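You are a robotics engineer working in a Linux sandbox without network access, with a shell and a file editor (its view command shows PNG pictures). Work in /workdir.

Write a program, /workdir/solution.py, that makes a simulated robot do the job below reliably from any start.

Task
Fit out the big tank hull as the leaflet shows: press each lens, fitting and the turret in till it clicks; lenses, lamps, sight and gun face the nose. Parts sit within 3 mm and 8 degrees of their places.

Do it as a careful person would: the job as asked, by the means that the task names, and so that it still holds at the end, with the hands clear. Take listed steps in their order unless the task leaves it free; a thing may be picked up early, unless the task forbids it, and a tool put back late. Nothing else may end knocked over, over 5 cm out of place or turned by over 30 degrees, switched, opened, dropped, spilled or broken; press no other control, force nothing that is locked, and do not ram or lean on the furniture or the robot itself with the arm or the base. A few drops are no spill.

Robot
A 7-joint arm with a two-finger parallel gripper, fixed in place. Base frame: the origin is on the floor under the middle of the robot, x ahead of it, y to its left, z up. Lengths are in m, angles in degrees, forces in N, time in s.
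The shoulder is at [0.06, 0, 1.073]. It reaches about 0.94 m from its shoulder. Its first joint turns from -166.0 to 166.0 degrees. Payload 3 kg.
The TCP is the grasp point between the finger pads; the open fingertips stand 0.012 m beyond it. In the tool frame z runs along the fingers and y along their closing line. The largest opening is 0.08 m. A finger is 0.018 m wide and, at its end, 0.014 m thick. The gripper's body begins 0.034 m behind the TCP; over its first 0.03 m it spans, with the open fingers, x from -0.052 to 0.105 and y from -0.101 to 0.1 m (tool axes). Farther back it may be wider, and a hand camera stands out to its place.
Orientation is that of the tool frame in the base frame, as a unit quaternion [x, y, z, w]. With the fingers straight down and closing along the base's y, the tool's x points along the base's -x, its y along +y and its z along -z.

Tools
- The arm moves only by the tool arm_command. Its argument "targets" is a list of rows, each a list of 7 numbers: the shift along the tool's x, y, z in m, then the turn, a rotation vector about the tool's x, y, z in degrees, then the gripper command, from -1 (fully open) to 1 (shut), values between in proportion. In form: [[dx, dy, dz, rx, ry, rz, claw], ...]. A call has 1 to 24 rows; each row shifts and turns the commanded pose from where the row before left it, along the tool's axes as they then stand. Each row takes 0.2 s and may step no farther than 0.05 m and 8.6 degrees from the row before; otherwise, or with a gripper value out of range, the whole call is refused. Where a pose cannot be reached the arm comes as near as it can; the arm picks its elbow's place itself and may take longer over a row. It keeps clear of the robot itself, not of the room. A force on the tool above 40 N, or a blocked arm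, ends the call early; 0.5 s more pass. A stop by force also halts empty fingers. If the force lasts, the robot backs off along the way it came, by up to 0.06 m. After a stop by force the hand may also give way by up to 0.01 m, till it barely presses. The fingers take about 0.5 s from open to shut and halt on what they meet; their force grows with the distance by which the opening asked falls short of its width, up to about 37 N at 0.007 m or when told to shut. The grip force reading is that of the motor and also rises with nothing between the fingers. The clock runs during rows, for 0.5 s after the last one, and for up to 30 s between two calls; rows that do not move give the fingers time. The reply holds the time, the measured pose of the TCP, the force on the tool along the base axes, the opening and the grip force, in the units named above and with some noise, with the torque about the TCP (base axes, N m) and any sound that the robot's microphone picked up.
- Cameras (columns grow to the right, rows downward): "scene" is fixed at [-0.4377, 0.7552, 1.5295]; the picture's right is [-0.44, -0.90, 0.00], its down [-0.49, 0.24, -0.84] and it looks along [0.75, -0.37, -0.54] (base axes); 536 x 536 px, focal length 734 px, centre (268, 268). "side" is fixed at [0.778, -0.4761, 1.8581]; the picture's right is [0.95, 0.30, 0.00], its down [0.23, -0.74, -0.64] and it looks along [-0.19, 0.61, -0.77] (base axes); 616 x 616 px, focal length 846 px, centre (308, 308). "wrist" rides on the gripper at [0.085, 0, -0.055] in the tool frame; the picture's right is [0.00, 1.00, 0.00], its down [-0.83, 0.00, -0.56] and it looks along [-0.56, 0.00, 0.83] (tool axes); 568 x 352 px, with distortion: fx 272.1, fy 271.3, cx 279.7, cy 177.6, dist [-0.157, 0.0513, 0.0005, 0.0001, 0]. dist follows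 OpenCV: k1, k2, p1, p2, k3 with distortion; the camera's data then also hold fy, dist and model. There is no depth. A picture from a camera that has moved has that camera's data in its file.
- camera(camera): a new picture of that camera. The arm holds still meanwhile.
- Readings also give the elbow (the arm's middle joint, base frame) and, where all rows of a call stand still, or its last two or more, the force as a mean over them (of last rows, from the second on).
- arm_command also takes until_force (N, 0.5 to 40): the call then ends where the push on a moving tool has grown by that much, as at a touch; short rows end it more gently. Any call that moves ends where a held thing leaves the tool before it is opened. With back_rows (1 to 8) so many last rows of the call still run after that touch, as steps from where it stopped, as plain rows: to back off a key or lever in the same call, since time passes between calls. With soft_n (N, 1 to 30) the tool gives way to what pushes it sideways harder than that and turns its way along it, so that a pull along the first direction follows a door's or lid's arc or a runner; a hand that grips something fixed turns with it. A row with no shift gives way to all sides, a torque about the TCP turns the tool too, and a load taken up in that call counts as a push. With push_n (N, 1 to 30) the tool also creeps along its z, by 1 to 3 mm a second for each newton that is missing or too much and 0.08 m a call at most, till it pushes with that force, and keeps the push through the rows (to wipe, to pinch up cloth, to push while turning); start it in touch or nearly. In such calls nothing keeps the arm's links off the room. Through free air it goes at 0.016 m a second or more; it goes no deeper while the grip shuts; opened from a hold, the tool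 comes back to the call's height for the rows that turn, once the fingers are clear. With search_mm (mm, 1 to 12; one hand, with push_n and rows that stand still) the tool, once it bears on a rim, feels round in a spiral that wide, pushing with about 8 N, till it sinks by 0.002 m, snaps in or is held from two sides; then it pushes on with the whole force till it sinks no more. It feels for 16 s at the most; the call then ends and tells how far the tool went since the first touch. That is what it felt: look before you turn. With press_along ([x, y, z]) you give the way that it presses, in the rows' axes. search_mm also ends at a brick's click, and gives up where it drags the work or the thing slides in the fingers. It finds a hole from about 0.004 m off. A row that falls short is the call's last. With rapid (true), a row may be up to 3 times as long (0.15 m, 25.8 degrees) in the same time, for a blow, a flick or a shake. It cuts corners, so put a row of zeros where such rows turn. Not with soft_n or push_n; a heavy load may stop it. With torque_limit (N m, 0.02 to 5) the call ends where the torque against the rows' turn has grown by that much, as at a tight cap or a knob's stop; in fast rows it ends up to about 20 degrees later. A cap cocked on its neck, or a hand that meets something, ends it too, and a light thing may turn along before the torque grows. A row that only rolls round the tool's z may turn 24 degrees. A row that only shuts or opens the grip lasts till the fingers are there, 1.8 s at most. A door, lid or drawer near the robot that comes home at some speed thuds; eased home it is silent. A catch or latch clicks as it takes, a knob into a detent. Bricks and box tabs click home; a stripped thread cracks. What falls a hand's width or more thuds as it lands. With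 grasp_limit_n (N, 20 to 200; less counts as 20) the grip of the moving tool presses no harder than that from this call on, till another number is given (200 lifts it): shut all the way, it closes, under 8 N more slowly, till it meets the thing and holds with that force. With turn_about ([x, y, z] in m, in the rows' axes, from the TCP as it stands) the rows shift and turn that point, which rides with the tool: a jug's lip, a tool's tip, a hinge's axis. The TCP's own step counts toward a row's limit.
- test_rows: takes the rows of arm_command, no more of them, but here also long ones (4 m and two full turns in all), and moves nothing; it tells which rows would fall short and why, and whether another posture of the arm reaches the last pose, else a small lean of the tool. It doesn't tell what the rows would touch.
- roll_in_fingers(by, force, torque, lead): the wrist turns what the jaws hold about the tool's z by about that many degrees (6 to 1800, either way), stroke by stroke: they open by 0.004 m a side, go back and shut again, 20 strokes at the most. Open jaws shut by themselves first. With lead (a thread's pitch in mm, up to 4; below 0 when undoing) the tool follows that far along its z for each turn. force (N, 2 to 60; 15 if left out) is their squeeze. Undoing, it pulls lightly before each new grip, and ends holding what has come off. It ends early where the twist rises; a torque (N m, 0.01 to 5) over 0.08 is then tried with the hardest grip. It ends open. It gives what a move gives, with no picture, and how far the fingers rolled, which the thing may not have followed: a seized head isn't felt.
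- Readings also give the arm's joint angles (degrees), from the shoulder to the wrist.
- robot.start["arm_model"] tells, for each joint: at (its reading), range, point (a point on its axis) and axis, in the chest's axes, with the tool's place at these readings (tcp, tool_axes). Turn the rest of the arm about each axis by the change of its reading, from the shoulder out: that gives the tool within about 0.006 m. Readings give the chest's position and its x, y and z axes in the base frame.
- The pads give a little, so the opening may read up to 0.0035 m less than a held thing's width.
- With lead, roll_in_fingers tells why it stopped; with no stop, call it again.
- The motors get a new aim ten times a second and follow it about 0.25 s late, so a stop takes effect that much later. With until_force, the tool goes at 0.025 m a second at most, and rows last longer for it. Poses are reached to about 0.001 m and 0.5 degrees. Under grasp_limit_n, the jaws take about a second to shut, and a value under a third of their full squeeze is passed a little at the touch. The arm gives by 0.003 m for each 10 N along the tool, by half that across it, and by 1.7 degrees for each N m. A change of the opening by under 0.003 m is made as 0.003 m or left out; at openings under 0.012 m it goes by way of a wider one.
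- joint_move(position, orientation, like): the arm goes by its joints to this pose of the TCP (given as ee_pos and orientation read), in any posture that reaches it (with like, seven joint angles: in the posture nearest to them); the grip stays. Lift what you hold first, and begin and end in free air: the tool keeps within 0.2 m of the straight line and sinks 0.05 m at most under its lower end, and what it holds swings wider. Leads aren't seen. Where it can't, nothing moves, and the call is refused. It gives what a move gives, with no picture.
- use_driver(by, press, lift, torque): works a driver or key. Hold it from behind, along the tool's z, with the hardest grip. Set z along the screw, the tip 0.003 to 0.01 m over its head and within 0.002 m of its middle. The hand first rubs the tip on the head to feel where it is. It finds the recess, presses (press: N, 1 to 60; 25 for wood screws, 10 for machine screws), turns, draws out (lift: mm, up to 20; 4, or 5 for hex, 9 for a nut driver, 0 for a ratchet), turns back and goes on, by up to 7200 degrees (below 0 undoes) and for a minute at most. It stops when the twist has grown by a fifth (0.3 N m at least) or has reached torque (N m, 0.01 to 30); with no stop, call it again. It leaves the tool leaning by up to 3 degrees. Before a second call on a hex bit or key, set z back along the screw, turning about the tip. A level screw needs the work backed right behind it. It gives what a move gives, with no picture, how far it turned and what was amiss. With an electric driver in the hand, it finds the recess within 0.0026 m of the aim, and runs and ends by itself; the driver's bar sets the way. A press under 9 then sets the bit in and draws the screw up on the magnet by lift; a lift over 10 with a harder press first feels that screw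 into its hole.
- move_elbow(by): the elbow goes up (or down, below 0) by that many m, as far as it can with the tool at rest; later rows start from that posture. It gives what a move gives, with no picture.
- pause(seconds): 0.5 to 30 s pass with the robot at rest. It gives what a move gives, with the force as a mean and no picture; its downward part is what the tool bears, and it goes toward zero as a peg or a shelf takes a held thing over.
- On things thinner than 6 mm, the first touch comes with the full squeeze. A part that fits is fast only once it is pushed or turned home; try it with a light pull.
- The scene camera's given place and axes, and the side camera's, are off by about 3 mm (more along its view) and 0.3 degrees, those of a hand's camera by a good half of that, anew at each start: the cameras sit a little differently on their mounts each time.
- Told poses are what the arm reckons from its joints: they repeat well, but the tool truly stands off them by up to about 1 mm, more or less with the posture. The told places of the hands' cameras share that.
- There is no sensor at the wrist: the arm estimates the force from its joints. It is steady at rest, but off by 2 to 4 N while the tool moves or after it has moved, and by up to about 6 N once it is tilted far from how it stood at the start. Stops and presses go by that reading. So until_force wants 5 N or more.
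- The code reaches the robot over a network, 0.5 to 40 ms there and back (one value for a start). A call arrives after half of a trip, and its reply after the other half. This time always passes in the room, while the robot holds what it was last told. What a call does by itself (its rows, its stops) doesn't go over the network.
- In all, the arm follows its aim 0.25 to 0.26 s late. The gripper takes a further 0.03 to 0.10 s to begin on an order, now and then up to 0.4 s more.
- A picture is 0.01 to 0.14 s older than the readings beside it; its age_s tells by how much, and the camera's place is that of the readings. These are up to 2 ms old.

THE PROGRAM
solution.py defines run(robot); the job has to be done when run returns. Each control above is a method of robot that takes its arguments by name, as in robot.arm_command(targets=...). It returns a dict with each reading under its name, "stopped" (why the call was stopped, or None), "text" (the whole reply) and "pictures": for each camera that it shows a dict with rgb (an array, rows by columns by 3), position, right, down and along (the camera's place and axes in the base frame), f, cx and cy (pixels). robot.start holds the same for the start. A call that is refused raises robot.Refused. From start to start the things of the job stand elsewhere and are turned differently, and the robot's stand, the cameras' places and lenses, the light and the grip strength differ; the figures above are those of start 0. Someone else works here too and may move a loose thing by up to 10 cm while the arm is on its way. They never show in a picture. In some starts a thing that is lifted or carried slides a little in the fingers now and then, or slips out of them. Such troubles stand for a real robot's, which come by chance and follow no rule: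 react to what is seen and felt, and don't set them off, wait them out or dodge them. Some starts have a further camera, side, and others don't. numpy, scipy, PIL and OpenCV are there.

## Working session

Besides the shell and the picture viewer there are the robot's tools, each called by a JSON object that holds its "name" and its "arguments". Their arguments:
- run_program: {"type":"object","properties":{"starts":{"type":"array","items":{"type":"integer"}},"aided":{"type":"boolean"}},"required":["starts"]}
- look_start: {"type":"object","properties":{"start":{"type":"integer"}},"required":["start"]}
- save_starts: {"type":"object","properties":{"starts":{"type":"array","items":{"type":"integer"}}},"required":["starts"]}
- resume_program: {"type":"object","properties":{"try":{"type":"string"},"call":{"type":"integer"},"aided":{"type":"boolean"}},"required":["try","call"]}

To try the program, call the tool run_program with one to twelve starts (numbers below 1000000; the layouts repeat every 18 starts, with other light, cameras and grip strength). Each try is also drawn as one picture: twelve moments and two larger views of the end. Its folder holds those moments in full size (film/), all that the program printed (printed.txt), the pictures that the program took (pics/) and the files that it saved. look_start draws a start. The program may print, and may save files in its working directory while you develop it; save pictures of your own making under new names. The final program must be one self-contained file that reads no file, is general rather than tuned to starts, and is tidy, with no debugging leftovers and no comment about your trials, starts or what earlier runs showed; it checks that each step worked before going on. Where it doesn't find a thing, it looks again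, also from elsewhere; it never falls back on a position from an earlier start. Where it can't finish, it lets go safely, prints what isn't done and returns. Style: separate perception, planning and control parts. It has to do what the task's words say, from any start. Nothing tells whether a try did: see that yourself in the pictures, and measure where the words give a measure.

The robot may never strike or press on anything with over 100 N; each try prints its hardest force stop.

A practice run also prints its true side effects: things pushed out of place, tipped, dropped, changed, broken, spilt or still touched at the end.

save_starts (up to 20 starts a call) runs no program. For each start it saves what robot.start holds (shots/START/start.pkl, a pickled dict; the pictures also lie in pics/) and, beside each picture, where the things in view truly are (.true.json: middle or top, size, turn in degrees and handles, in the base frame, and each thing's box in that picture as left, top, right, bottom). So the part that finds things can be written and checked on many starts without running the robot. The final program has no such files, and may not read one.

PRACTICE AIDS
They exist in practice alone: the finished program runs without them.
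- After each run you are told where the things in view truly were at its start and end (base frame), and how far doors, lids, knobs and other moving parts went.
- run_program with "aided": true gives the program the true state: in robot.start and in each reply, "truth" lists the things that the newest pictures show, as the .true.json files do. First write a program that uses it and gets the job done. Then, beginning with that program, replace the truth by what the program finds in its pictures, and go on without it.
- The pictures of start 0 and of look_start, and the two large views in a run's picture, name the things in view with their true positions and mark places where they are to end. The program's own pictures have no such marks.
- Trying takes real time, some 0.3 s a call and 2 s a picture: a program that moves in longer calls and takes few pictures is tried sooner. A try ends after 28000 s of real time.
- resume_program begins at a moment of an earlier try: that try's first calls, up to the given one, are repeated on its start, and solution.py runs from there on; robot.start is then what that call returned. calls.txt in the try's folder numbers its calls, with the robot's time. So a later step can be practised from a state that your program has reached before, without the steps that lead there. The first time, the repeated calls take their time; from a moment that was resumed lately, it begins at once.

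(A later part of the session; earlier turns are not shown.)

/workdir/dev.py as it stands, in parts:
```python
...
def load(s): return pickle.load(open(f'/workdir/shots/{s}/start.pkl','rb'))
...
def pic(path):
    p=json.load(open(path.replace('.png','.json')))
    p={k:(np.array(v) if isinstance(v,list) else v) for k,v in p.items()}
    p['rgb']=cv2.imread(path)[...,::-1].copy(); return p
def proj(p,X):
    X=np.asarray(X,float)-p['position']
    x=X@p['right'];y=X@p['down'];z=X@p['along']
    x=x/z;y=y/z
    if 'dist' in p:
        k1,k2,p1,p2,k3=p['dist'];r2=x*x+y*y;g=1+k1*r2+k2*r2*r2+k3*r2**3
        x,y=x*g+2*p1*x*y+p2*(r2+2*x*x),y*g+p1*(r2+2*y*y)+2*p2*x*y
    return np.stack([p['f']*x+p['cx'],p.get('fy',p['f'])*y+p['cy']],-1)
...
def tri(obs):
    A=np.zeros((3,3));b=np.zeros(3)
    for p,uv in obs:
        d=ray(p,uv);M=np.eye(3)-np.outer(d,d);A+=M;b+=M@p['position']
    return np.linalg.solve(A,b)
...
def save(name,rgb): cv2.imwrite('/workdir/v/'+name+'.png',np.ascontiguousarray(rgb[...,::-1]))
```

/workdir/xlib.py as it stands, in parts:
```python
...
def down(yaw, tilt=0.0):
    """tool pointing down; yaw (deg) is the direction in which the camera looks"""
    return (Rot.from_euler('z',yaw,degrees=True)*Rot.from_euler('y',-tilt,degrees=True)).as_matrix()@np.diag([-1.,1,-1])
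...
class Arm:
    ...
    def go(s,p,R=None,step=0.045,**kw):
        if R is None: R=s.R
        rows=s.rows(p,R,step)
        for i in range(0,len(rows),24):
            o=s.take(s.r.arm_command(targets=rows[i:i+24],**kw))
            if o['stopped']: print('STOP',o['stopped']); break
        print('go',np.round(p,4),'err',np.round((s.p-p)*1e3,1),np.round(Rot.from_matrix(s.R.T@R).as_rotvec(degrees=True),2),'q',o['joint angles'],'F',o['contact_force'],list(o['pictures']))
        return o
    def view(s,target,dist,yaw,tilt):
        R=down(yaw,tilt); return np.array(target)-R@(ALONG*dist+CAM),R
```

View /workdir/v/a.png

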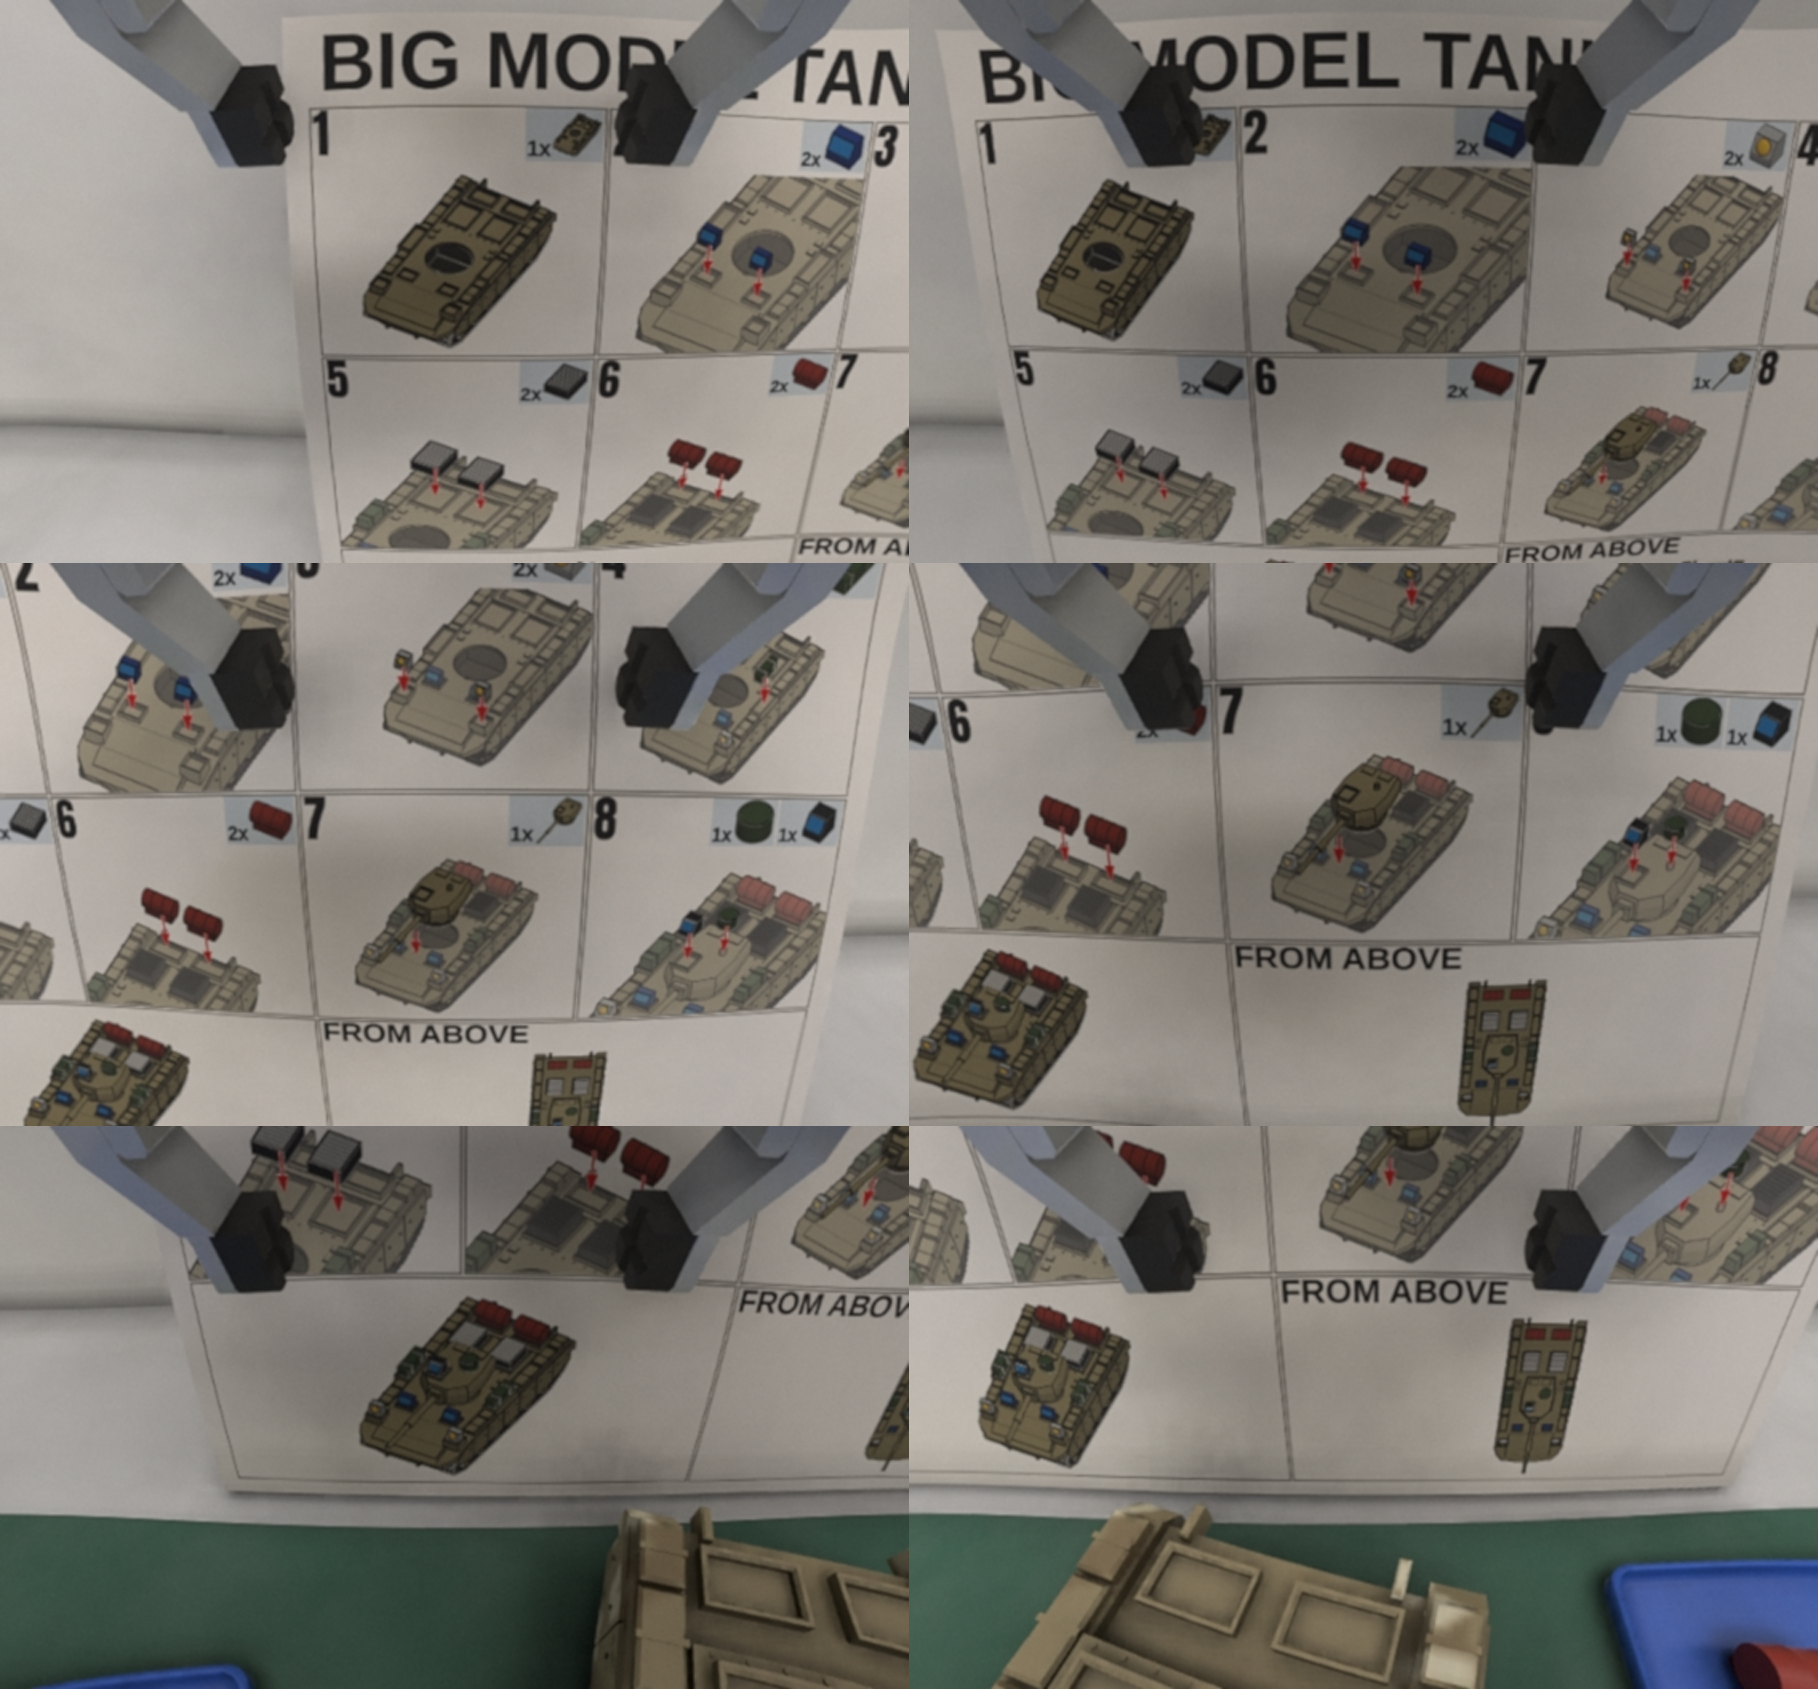

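```bash
cd /workdir; cat xlib.py > solution.py; cat >> solution.py <<'E'
def run(robot):
    a=Arm(robot)
    H=np.array([0.505,0.32,0.795]); yaw=-50
    Rh=Rot.from_euler('z',yaw,degrees=True).as_matrix()
    a.go([0.45,0.3,1.0],down(40,0))
    def shot(t,d,y,tl,zmin=0.822):
        p,R=a.view(t,d,y,tl)
        a.go(p,R); robot.camera(camera='wrist')
    for loc in [(0,-0.08,0),(0,-0.03,0),(0,0.03,0),(0,0.09,0)]:
        shot(H+Rh@np.array(loc),0.16,40,-25)
    for loc in [(0,-0.08,0),(0,-0.03,0),(0,0.03,0),(0,0.09,0)]:
        shot(H+Rh@np.array(loc),0.15,40,0)
    a.go([0.45,0.3,0.93],down(40,0))
    for y in (130,-50):
        a.go([0.45,0.3,0.93],down(y,0))
        for loc in [(0,-0.08,0),(0,-0.03,0),(0,0.03,0),(0,0.07,0)]:
            shot(H+Rh@np.array(loc),0.15,y,0)
        a.go([0.45,0.3,0.93],down(y,0))
        a.go([0.45,0.3,0.93],down(40,0))
    a.go([0.45,0.3,0.93],down(130,0))
    a.go([0.45,0.3,0.93],down(195,0))
    for loc in [(0,-0.08,0),(0,-0.03,0),(0,0.03,0)]:
        shot(H+Rh@np.array(loc),0.15,195,0)
    a.go([0.45,0.3,0.93],down(130,0))
    a.go([0.45,0.3,0.93],down(40,0))
    shot(H,0.26,40,-25)
    shot(H,0.26,40,0)
    for t in [x for x in robot.start['truth'] if 'hull' not in x['name'] and 'tray' not in x['name']]:
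        c=np.array(t['centre']); 
        if 'turret' in t['name']: continue
        if c[1]<0.35 and 'sight' not in t['name']: continue
        print(t)
        y=t['yaw']+90
        for dy,tl in ((0,0),(60,0),(0,-25)):
            p,R=a.view(c,0.135 if tl==0 else 0.15,y+dy,tl)
            a.go(p+[0,0,0.08],R); a.go(p,R); robot.camera(camera='wrist'); a.go(p+[0,0,0.08],R)
    t=[x for x in robot.start['truth'] if 'turret' in x['name']][0]
    Rt=Rot.from_euler('z',t['yaw'],degrees=True).as_matrix(); c=np.array(t['centre'])+Rt@[0,0.055,0.015]
    y=t['yaw']+90
    for dy,tl in ((0,0),(60,0),(90,0),(-60,0),(-90,0),(0,-12),(0,25)):
        p,R=a.view(c,0.145,y+dy,tl)
        a.go(p+[0,0,0.03],R); a.go(p,R); robot.camera(camera='wrist'); a.go(p+[0,0,0.03],R)
E
```

```text
(no output)
```

{"name": "run_program", "arguments": {"starts": [8], "aided": true}}

```text
start 8: the program ran to its end; ended at 170 s after 166 calls; force stops 0; side effects: none; picture: runs/004_start8/film.png
truly, at the start (base frame, m): big tank hull middle [0.505, 0.32, 0.769], turned -50.0 degrees; foil lens block middle [0.275, 0.4, 0.752], turned -56.0 degrees; foil lens block middle [0.567, 0.146, 0.752], turned -61.0 degrees; model headlamp middle [0.238, 0.465, 0.753], turned -68.0 degrees; model headlamp middle [0.601, 0.097, 0.753], turned -45.0 degrees; big stowage locker middle [0.345, 0.441, 0.752], turned -57.0 degrees; big stowage locker middle [0.622, 0.19, 0.752], turned -59.0 degrees; engine grille middle [0.302, 0.514, 0.752], turned -65.0 degrees; engine grille middle [0.688, 0.226, 0.752], turned -51.0 degrees; model fuel drum middle [0.416, 0.488, 0.756], turned -54.0 degrees; model fuel drum middle [0.744, 0.264, 0.756], turned -60.0 degrees; big gun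 turret middle [0.741, 0.127, 0.767], turned -55.0 degrees; foil gun sight middle [0.636, 0.042, 0.753], turned -60.0 degrees; round cupola middle [0.375, 0.557, 0.751], turned -60.0 degrees; blue kitting tray middle [0.326, 0.482, 0.747], turned -60.0 degrees
truly, at the end (base frame, m): big tank hull middle [0.505, 0.32, 0.769], turned -50.0 degrees; foil lens block middle [0.275, 0.4, 0.752], turned -56.0 degrees; foil lens block middle [0.567, 0.146, 0.752], turned -61.0 degrees; model headlamp middle [0.238, 0.465, 0.753], turned -68.0 degrees; model headlamp middle [0.601, 0.097, 0.753], turned -45.0 degrees; big stowage locker middle [0.345, 0.441, 0.752], turned -57.0 degrees; big stowage locker middle [0.622, 0.19, 0.752], turned -59.0 degrees; engine grille middle [0.302, 0.514, 0.752], turned -65.0 degrees; engine grille middle [0.688, 0.226, 0.752], turned -51.0 degrees; model fuel drum middle [0.416, 0.488, 0.756], turned -54.0 degrees; model fuel drum middle [0.744, 0.264, 0.756], turned -60.0 degrees; big gun turret middle [0.741, 0.127, 0.767], turned -55.0 degrees; foil gun sight middle [0.636, 0.042, 0.753], turned -60.0 degrees; round cupola middle [0.375, 0.557, 0.751], turned -60.0 degrees; blue kitting tray middle [0.69, 0.153, 0.747], turned -55.0 degrees; leaflet middle [0.719, 0.5, 0.883], turned -42.0 degrees
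-0.29  0.15  0.06] q [23.8, 49.3, -16.1, 74.7, 14.1, 57.8, -29.5] F [0.6, 0.4, -0.3] []
go [0.7857 0.1621 0.877 ] err [0.1 0.9 0. ] [ 0.42 -0.23  0.27] q [17.1, 48.2, -6.2, 74.8, 5.3, 57.8, -85.1] F [1.3, -0.4, -0.5] []
go [0.7857 0.1621 0.847 ] err [-0.7 -0.6  0.3] [ 0.    0.   -0.22] q [16.8, 50.3, -5.8, 75.8, 5.5, 54.2, -84.9] F [1.1, -0.5, 1.0] []
go [0.7857 0.1621 0.877 ] err [-0.1  0.4 -0.2] [-0.01  0.16 -0.38] q [16.7, 47.8, -5.7, 75.5, 5.1, 56.9, -84.6] F [1.0, 0.0, -0.4] []
go [0.784  0.1615 0.877 ] err [ 0.7 -0.8  0. ] [ 0.1  -0.05  0.38] q [12.5, 47.4, 0.1, 76.0, -0.3, 56.6, -112.7] F [0.2, -1.3, 0.2] []
go [0.784  0.1615 0.847 ] err [ 0.4 -0.1  0.2] [-0.46 -0.15 -0.28] q [13.7, 49.6, -1.5, 76.7, 1.5, 53.2, -112.9] F [0.7, -1.4, 0.5] []
go [0.784  0.1615 0.877 ] err [-0.3  0.7  1. ] [0.21 0.15 0.23] q [13.5, 47.3, -1.2, 76.0, 1.2, 57.0, -113.2] F [0.8, 0.5, 0.2] []
go [0.7893 0.157  0.877 ] err [ 0.2 -0.7 -1.7] [-0.16 -0.2  -0.41] q [29.8, 51.8, -25.7, 73.5, 23.2, 60.1, 26.5] F [0.2, -1.0, -1.2] []
go [0.7893 0.157  0.847 ] err [ 0.3  0.4 -0.4] [0.36 0.04 0.29] q [30.7, 54.5, -26.7, 73.8, 25.9, 57.4, 24.5] F [1.6, -0.7, -1.0] []
go [0.7893 0.157  0.877 ] err [-0.6  0.3 -1. ] [-0.42  0.21 -0.29] q [31.4, 52.0, -27.7, 73.9, 24.4, 60.1, 26.0] F [1.5, -1.7, -1.1] []
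go [0.7881 0.1556 0.877 ] err [0.5 0.4 0.3] [ 0.26 -0.    0.08] q [33.8, 52.7, -31.5, 74.3, 28.6, 60.5, 53.4] F [1.2, -1.3, -0.1] []
go [0.7881 0.1556 0.847 ] err [-0.3 -0.   0.7] [-0.15 -0.05  0.33] q [33.1, 55.3, -30.4, 73.8, 29.0, 58.6, 53.1] F [1.6, -0.7, -0.2] []
go [0.7881 0.1556 0.877 ] err [ 0.  -0.4 -0.8] [-0.26  0.   -0.18] q [33.4, 52.9, -31.1, 73.9, 28.0, 61.0, 54.0] F [1.9, -0.6, 0.0] []
go [0.8    0.1683 0.8748] err [ 0.1 -0.4  0.9] [0.32 0.31 0.01] q [20.4, 65.7, -15.7, 42.6, 10.1, 83.9, -24.5] F [1.6, -0.2, 1.3] []
go [0.8    0.1683 0.8448] err [-0.4 -0.2 -0.4] [-0.07  0.06 -0.14] q [20.5, 68.1, -15.4, 42.9, 9.9, 81.2, -24.2] F [1.1, -1.7, 0.3] []
go [0.8    0.1683 0.8748] err [0.5 0.5 0.8] [-0.11  0.17 -0.15] q [20.4, 65.9, -15.4, 42.2, 9.5, 83.9, -24.1] F [1.0, -0.1, 0.1] []
go [0.7662 0.1446 0.8724] err [ 0.1 -0.  -0.7] [-0.14 -0.23  0.19] q [16.0, 37.2, -4.1, 102.4, 34.2, 20.5, -52.0] F [1.8, 0.2, 0.5] []
go [0.7662 0.1446 0.8424] err [-0.1  0.2  0.5] [0.09 0.09 0.03] q [14.2, 40.4, -1.6, 101.5, 35.9, 17.8, -54.4] F [1.0, -0.3, 0.4] []
go [0.7662 0.1446 0.8724] err [-0.5 -0.4 -0.9] [0.23 0.02 0.  ] q [15.1, 37.1, -3.2, 102.6, 34.2, 20.3, -52.3] F [1.4, -0.3, -0.5] []
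```

```bash
cd /workdir; cat >> dev.py <<'E'
import glob
def wrists(run): return [pic(f) for f in sorted(glob.glob(f'/workdir/runs/{run}*/pics/*wrist.png'))]
def sheet(name,I,cols,k=1.0,labels=None):
    I=[cv2.resize(np.ascontiguousarray(i),None,fx=k,fy=k,interpolation=cv2.INTER_CUBIC) for i in I]
    h=max(i.shape[0] for i in I);w=max(i.shape[1] for i in I)
    I=[cv2.copyMakeBorder(i,0,h-i.shape[0],0,w-i.shape[1],cv2.BORDER_CONSTANT) for i in I]
    for n,i in enumerate(I): cv2.putText(i,str(n if labels is None else labels[n]),(3,16),0,0.55,(255,255,0),1,cv2.LINE_AA)
    while len(I)%cols: I.append(np.zeros_like(I[0]))
    save(name,np.vstack([np.hstack(I[r:r+cols]) for r in range(0,len(I),cols)]))
E
python3 -c "
from dev import *
W=wrists('004');print(len(W))
sheet('a',[W[i]['rgb'][::-1,::-1] for i in (1,4,5,8,10,20)],2,1.6)
"
```

```text
50
```

View /workdir/v/a.png

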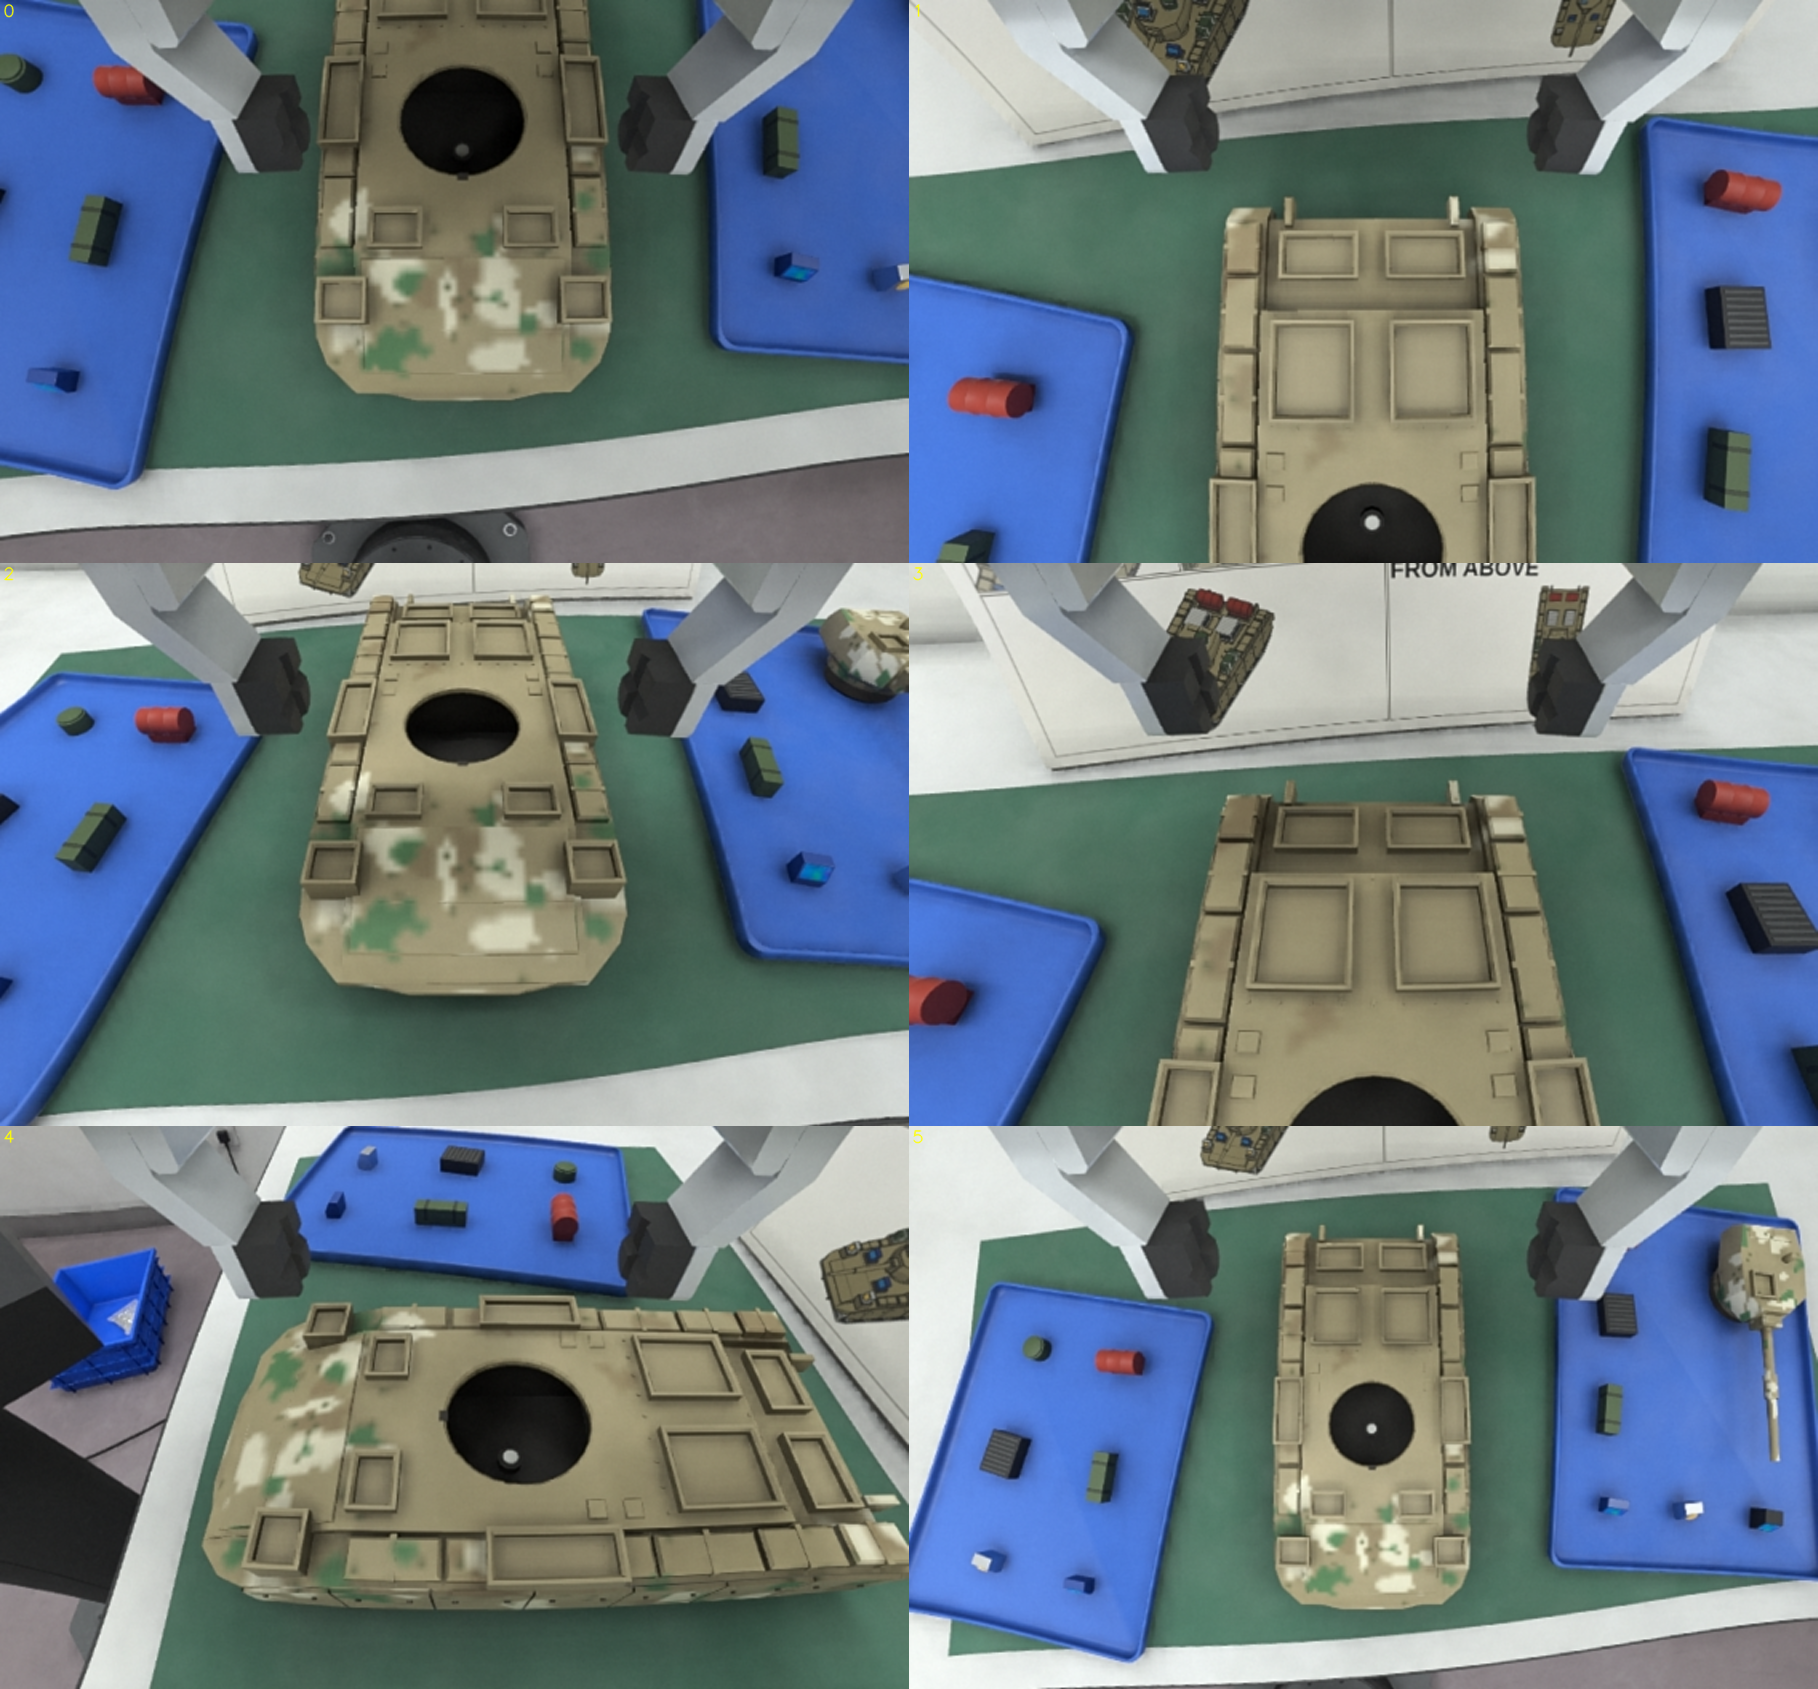

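```bash
cd /workdir; python3 -c "
from dev import *
W=wrists('004')
I=[W[i]['rgb'][::-1,::-1][174-50:174+50,288-55:288+55] for i in range(22,43)]
I=[I[r+3*c] for r in range(3) for c in range(7)]
sheet('a',I,7,2.4)
I=[W[i]['rgb'][::-1,::-1][174-110:174+110,288-130:288+130] for i in range(43,49)]
sheet('b',I,3,2.3)
"
```

```text
(no output)
```

View /workdir/v/a.png

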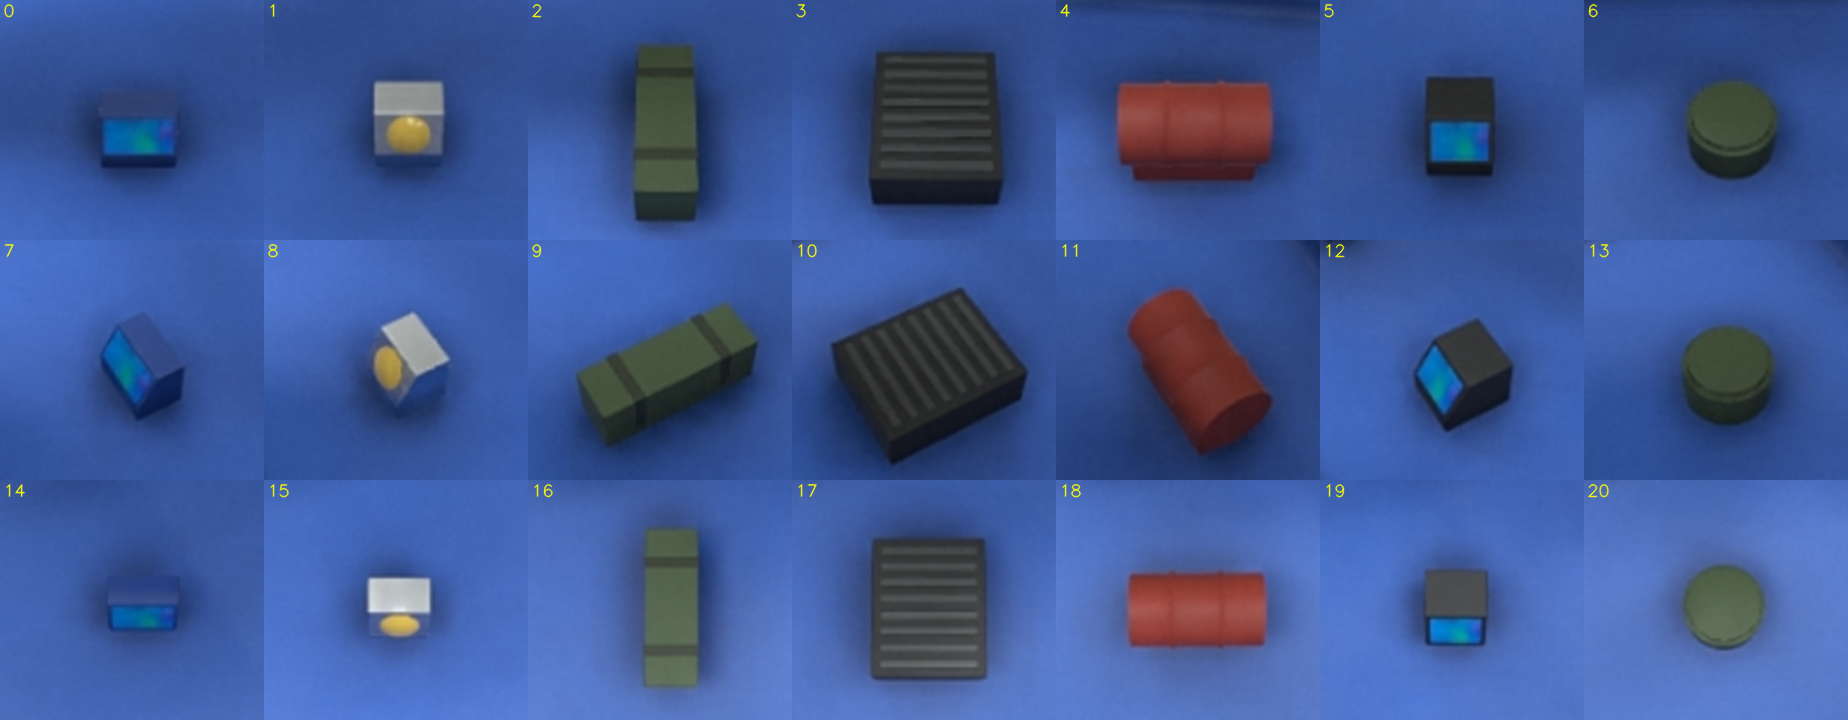

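View /workdir/v/b.png

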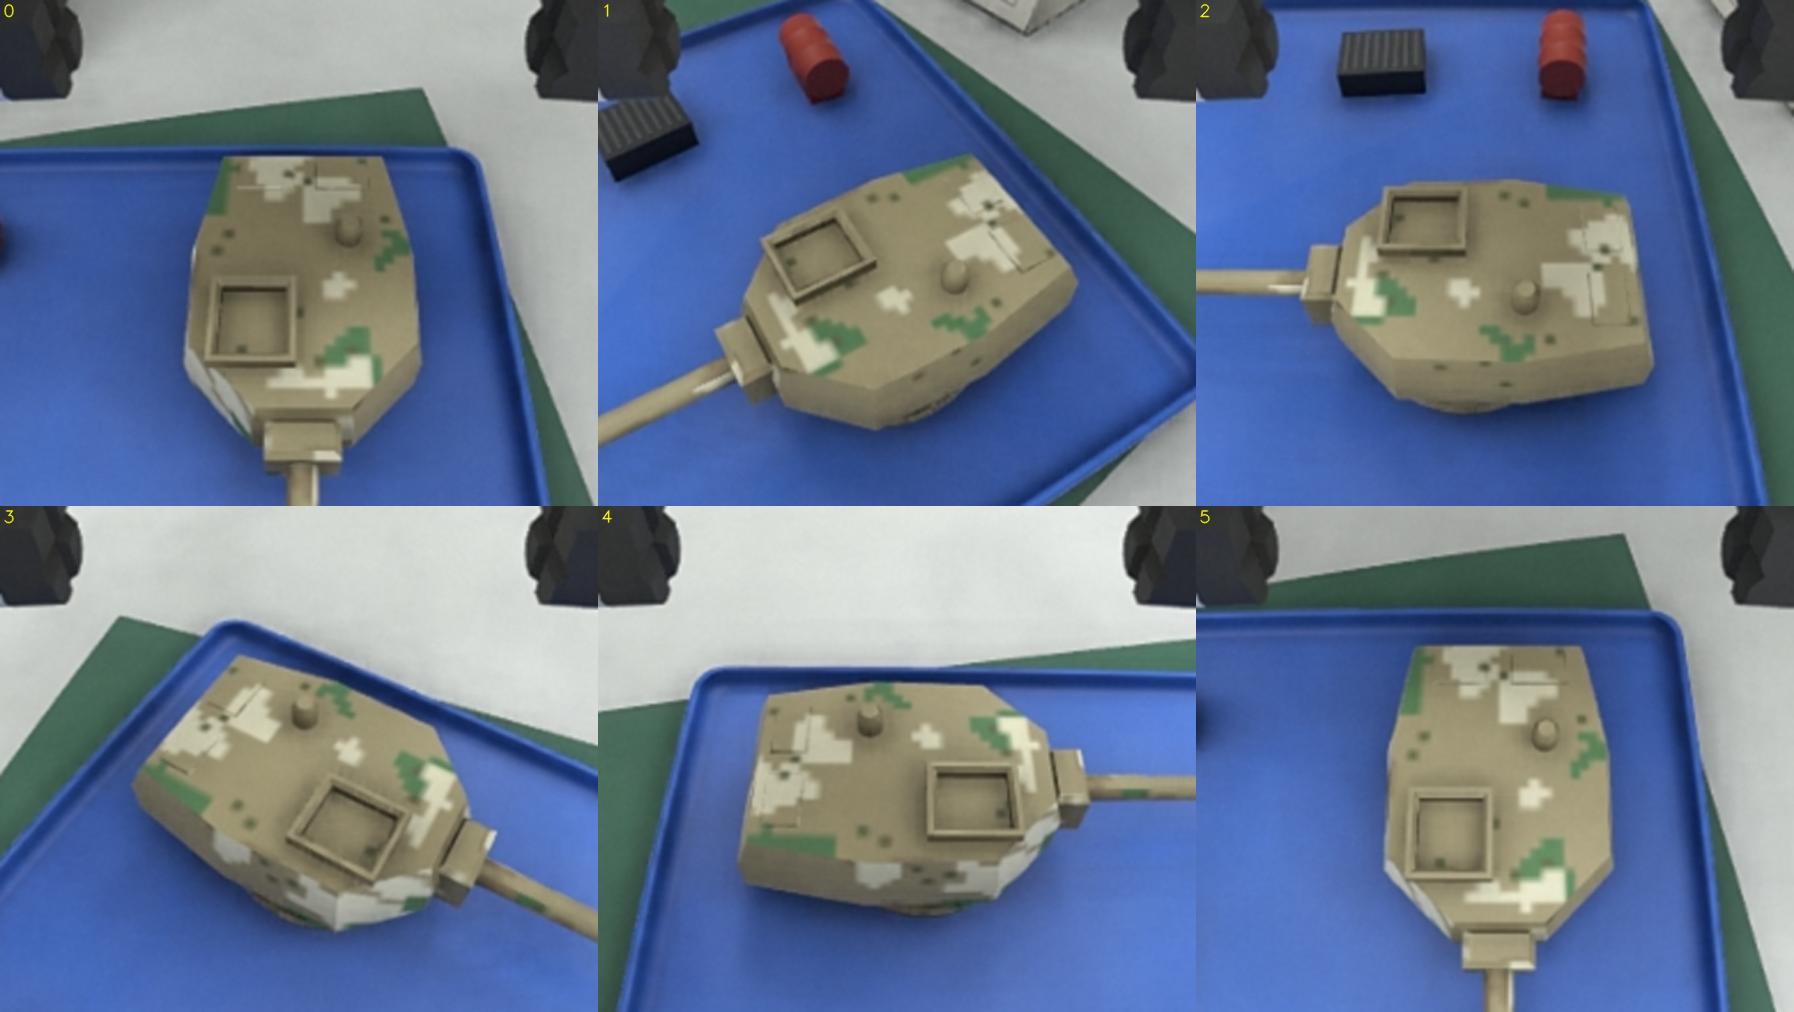

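```bash
cd /workdir; cat > ba.py <<'E'
# feature-based hand-eye calibration for measuring the kit (development only)
from dev import *
from scipy.spatial.transform import Rotation as Rot
from scipy.optimize import least_squares
from scipy.sparse import lil_matrix
def ortho(p,c,yaw,z,w,h,res):
    R=Rot.from_euler('z',yaw,degrees=True).as_matrix()
    u,v=np.meshgrid((np.arange(int(w/res))+.5)*res-w/2,h/2-(np.arange(int(h/res))+.5)*res)
    X=np.stack([u,v,0*u],-1)@R.T+[c[0],c[1],z]
    uv=proj(p,X).astype(np.float32)
    Z=X-p['position']; ok=(Z@p['along']>0.02)&(np.hypot(Z@p['right'],Z@p['down'])<1.5*(Z@p['along']))
    uv[~ok]=-10
    return cv2.remap(p['rgb'],uv[...,0],uv[...,1],cv2.INTER_CUBIC),uv,X
def corrected(p,d,e=None):
    A=np.stack([p['right'],p['down'],p['along']],1); U,_,V=np.linalg.svd(A); A=U@V
    q=dict(p); q['position']=p['position']+A@d[:3]*1e-3; B=A@Rot.from_rotvec(d[3:6],degrees=True).as_matrix()
    if len(d)>6: q['f']=p['f']*(1+d[6]/1e3); q['fy']=p['fy']*(1+d[6]/1e3)
    if e is not None: q['position']=q['position']+e[:3]*1e-3; B=Rot.from_rotvec(e[3:],degrees=True).as_matrix()@B
    q['right'],q['down'],q['along']=B.T; return q
def calib(W,c,yaw,z=0.795,w=0.14,h=0.27,focal=False):
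    res=0.0005; O=[ortho(p,c,yaw,z,w,h,res) for p in W]
    G=[cv2.cvtColor(o[0],cv2.COLOR_RGB2GRAY) for o in O]
    M=[((o[1][...,0]>8)&(o[1][...,0]<560)&(o[1][...,1]>8)&(o[1][...,1]<344)&~((o[1][...,1]>235)&(abs(o[1][...,0]-280)>90))).astype(np.uint8) for o in O]
    M=[cv2.erode(m,np.ones((17,17))) for m in M]
    hp=[(g.astype(np.float32)-cv2.GaussianBlur(g.astype(np.float32),(0,0),5)) for g in G]
    hp=[np.clip(128+x*40/np.sqrt(cv2.GaussianBlur(x*x,(0,0),8)+9),0,255).astype(np.uint8) for x in hp]
    obs=[];P=[];taken=np.ones_like(M[0])
    for i in range(len(W)):
        pts=cv2.goodFeaturesToTrack(G[i],60,0.05,8,mask=M[i]*taken)
        if pts is None: continue
        tr={k:[(i,pts[k,0])] for k in range(len(pts))}
        for j in range(len(W)):
            if j==i: continue
            q,st,_=cv2.calcOpticalFlowPyrLK(hp[i],hp[j],pts,None,winSize=(15,15),maxLevel=2)
            b,st2,_=cv2.calcOpticalFlowPyrLK(hp[j],hp[i],q,None,winSize=(15,15),maxLevel=2)
            for k in range(len(pts)):
                x,y=q[k,0]
                if not(st[k] and st2[k] and np.linalg.norm(b[k]-pts[k])<.3 and 0<=x<M[j].shape[1]-1 and 0<=y<M[j].shape[0]-1 and M[j][int(y),int(x)]): continue
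                a1=cv2.getRectSubPix(hp[i],(13,13),tuple(map(float,pts[k,0])));a2=cv2.getRectSubPix(hp[j],(13,13),(float(x),float(y)))
                if np.corrcoef(a1.ravel(),a2.ravel())[0,1]>0.9: tr[k].append((j,q[k,0]))
        for k,t in tr.items():
            if len(t)<4: continue
            o=[(j,cv2.remap(O[j][1],np.float32([[xy[0]]]),np.float32([[xy[1]]]),cv2.INTER_LINEAR)[0,0]) for j,xy in t]
            cv2.circle(taken,tuple(int(v) for v in pts[k,0]),4,0,-1)
            obs+=[(j,len(P),uv) for j,uv in o]; P.append(tri([(W[j],uv) for j,uv in o]))
    J=np.array([o[0] for o in obs]);K=np.array([o[1] for o in obs]);UV=np.array([o[2] for o in obs]);n=len(W)
    sg=np.array([.3,.3,.3,.03,.03,.03])
    def f(x):
        d=x[:7];E=x[7:7+6*n].reshape(n,6);X=x[7+6*n:].reshape(-1,3)*1e-3;r=np.zeros_like(UV,float)
        for j in range(n): r[J==j]=proj(corrected(W[j],d,E[j]),X[K[J==j]])-UV[J==j]
        r=r/0.3; r=r/(1+(r/2)**2)**.25
        return np.r_[r.ravel(),(E/sg).ravel(),d/[2,2,2,.2,.2,.2,10 if focal else 1e-3]]
    x0=np.r_[np.zeros(7+6*n),np.ravel(P)*1e3]
    S=lil_matrix((2*len(J)+6*n+7,len(x0)),dtype=int)
    for m in range(len(J)):
        S[2*m:2*m+2,:7]=1;S[2*m:2*m+2,7+6*J[m]:13+6*J[m]]=1;S[2*m:2*m+2,7+6*n+3*K[m]:10+6*n+3*K[m]]=1
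    for m in range(6*n): S[2*len(J)+m,7+m]=1
    for m in range(7): S[2*len(J)+6*n+m,m]=1
    from scipy.optimize._numdiff import approx_derivative,group_columns
    import scipy.sparse.linalg as sl
    S=S.tocsr();g=group_columns(S);x=x0
    for it in range(12):
        A=approx_derivative(f,x,method='2-point',abs_step=1e-4,sparsity=(S,g)).tocsc(); x=x-sl.spsolve(A.T@A+1e-6*__import__('scipy.sparse').sparse.identity(len(x)),A.T@f(x))
    r=f(x)[:2*len(J)]*.3
    E=x[7:7+6*n].reshape(n,6)
    print('pts',len(P),'obs',len(J),'med',np.median(abs(r)),'handeye',x[:7].round(3)); 
    return [corrected(W[j],x[:7],E[j]) for j in range(n)],x[:7],E,x[7+6*n:].reshape(-1,3)*1e-3
if __name__=='__main__':
    W=wrists('004')
    np.set_printoptions(suppress=True,precision=3,linewidth=150)
    calib(W[1:22],[0.505,0.32],-50,focal=True)
    C,d,E,X=calib(W[1:22],[0.505,0.32],-50); print(E)
    print(np.histogram(X[:,2],bins=np.arange(.78,.805,.001)))
    pickle.dump((C,d),open('cal4.pkl','wb'))
E
python3 ba.py
```

```text
pts 386 obs 2835 med 0.12133471791899571 handeye [ 0.783  1.777 -3.48  -0.047  0.046 -0.029  1.882]
pts 386 obs 2835 med 0.12224433974086539 handeye [ 0.786  1.862 -3.323 -0.028  0.046 -0.03   0.   ]
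[[-0.042 -0.007  0.067  0.003 -0.006  0.017]
 [ 0.114  0.078  0.115 -0.022  0.005  0.017]
 [ 0.067 -0.28  -0.131 -0.01  -0.005 -0.02 ]
 [ 0.156 -0.167 -0.308  0.002 -0.009 -0.038]
 [-0.129  0.27   0.455  0.002 -0.012 -0.003]
 [-0.188 -0.113  0.296  0.017  0.019 -0.008]
 [-0.204  0.028  0.158 -0.013  0.001  0.007]
 [-0.138  0.019 -0.154 -0.006  0.02   0.005]
 [ 0.128  0.037  0.184  0.004 -0.005  0.026]
 [-0.205 -0.221  0.104 -0.014  0.027 -0.004]
 [-0.051  0.021 -0.422  0.018  0.011  0.021]
 [-0.056 -0.038 -0.074  0.022 -0.031 -0.002]
 [-0.271  0.032  0.455  0.017 -0.002 -0.02 ]
 [-0.023  0.281 -0.186 -0.015  0.031  0.045]
 [ 0.249 -0.    -0.305  0.014 -0.013  0.021]
 [-0.024 -0.024 -0.369  0.015  0.005  0.003]
 [-0.108  0.112 -0.073  0.013  0.003  0.026]
 [-0.052 -0.006 -0.06  -0.002 -0.003 -0.005]
 [ 0.169  0.02   0.017 -0.03  -0.025 -0.043]
 [ 0.2   -0.129 -0.155 -0.003 -0.029 -0.021]
 [ 0.474  0.154  0.41   0.027 -0.034 -0.005]]
(array([  0,   1,   0,   1,   3,   0,   2,   3,  21,  10,  10,  12, 101, 132,  22,  22,  28,  15,   0,   1,   0,   0,   0,   0,   1]), array([0.78 , 0.781, 0.782, 0.783, 0.784, 0.785, 0.786, 0.787, 0.788, 0.789, 0.79 , 0.791, 0.792, 0.793, 0.794, 0.795, 0.796, 0.797, 0.798, 0.799,
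       0.8  , 0.801, 0.802, 0.803, 0.804, 0.805]))
```

```bash
cd /workdir; cat > m1.py <<'E'
from ba import *
C,d=pickle.load(open('cal4.pkl','rb'))
res=0.0002;w,h=0.14,0.27
def sweep(C,c,yaw,zs,w,h,res):
    cost=[];col=[]
    for z in zs:
        S=0;S2=0;N=0;col_=0
        for p in C:
            im,uv,X=ortho(p,c,yaw,z,w,h,res)
            D=X-p['position'];dist=np.linalg.norm(D,axis=-1);cs=-D[...,2]/dist
            m=((uv[...,0]>4)&(uv[...,0]<564)&(uv[...,1]>4)&(uv[...,1]<348)&~((uv[...,1]>235)&(abs(uv[...,0]-280)>90)))*np.clip(cs-0.7,0,1)*(0.15/dist)**2
            g=np.log(im.astype(np.float32).mean(2)+20);g=g-cv2.GaussianBlur(g,(0,0),8);m=m.astype(np.float32)
            S=S+m*g;S2=S2+m*g*g;N=N+m;col_=col_+m[...,None]**2*np.dstack([im,np.ones_like(g)])
        N=N+1e-6;cost.append(cv2.GaussianBlur(S2/N-(S/N)**2,(0,0),4));col.append(col_[...,:3]/(col_[...,3:]+1e-9))
    cost=np.array(cost);k=cost.argmin(0)
    return zs[k],np.take_along_axis(np.array(col,np.float32),k[None,...,None],0)[0],col
def grid(im,w,h,res):
    im=np.ascontiguousarray(np.clip(im,0,255).astype(np.uint8))
    for x in np.arange(-.2,.2,.01):
        u=int(round((x+w/2)/res));cv2.line(im,(u,0),(u,12),(255,255,255),1);cv2.putText(im,'%d'%round(x*1e3),(u-10,26),0,.4,(255,255,255))
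        v=int(round((h/2-x)/res));cv2.line(im,(0,v),(12,v),(255,255,255),1);cv2.putText(im,'%d'%round(x*1e3),(14,v+4),0,.4,(255,255,255))
        for y in np.arange(-.2,.2,.01): cv2.circle(im,(u,int(round((h/2-y)/res))),1,(255,0,0),-1)
    return im
if __name__=='__main__':
    zs=np.arange(0.778,0.802,0.0005)
    Z,im,col=sweep(C,[0.505,0.32],-50,zs,w,h,res)
    zc=cv2.applyColorMap(((Z-0.778)/0.024*255).astype(np.uint8),cv2.COLORMAP_JET)[...,::-1].copy()
    zc[:,-20:]=cv2.applyColorMap(np.linspace(255,0,zc.shape[0]).astype(np.uint8)[:,None],cv2.COLORMAP_JET)[...,::-1]
    save('a',np.hstack([grid(im*1.3,w,h,res),grid(zc,w,h,res)]));np.save('Z.npy',Z)
E
python3 m1.py
```

```text
(no output)
```

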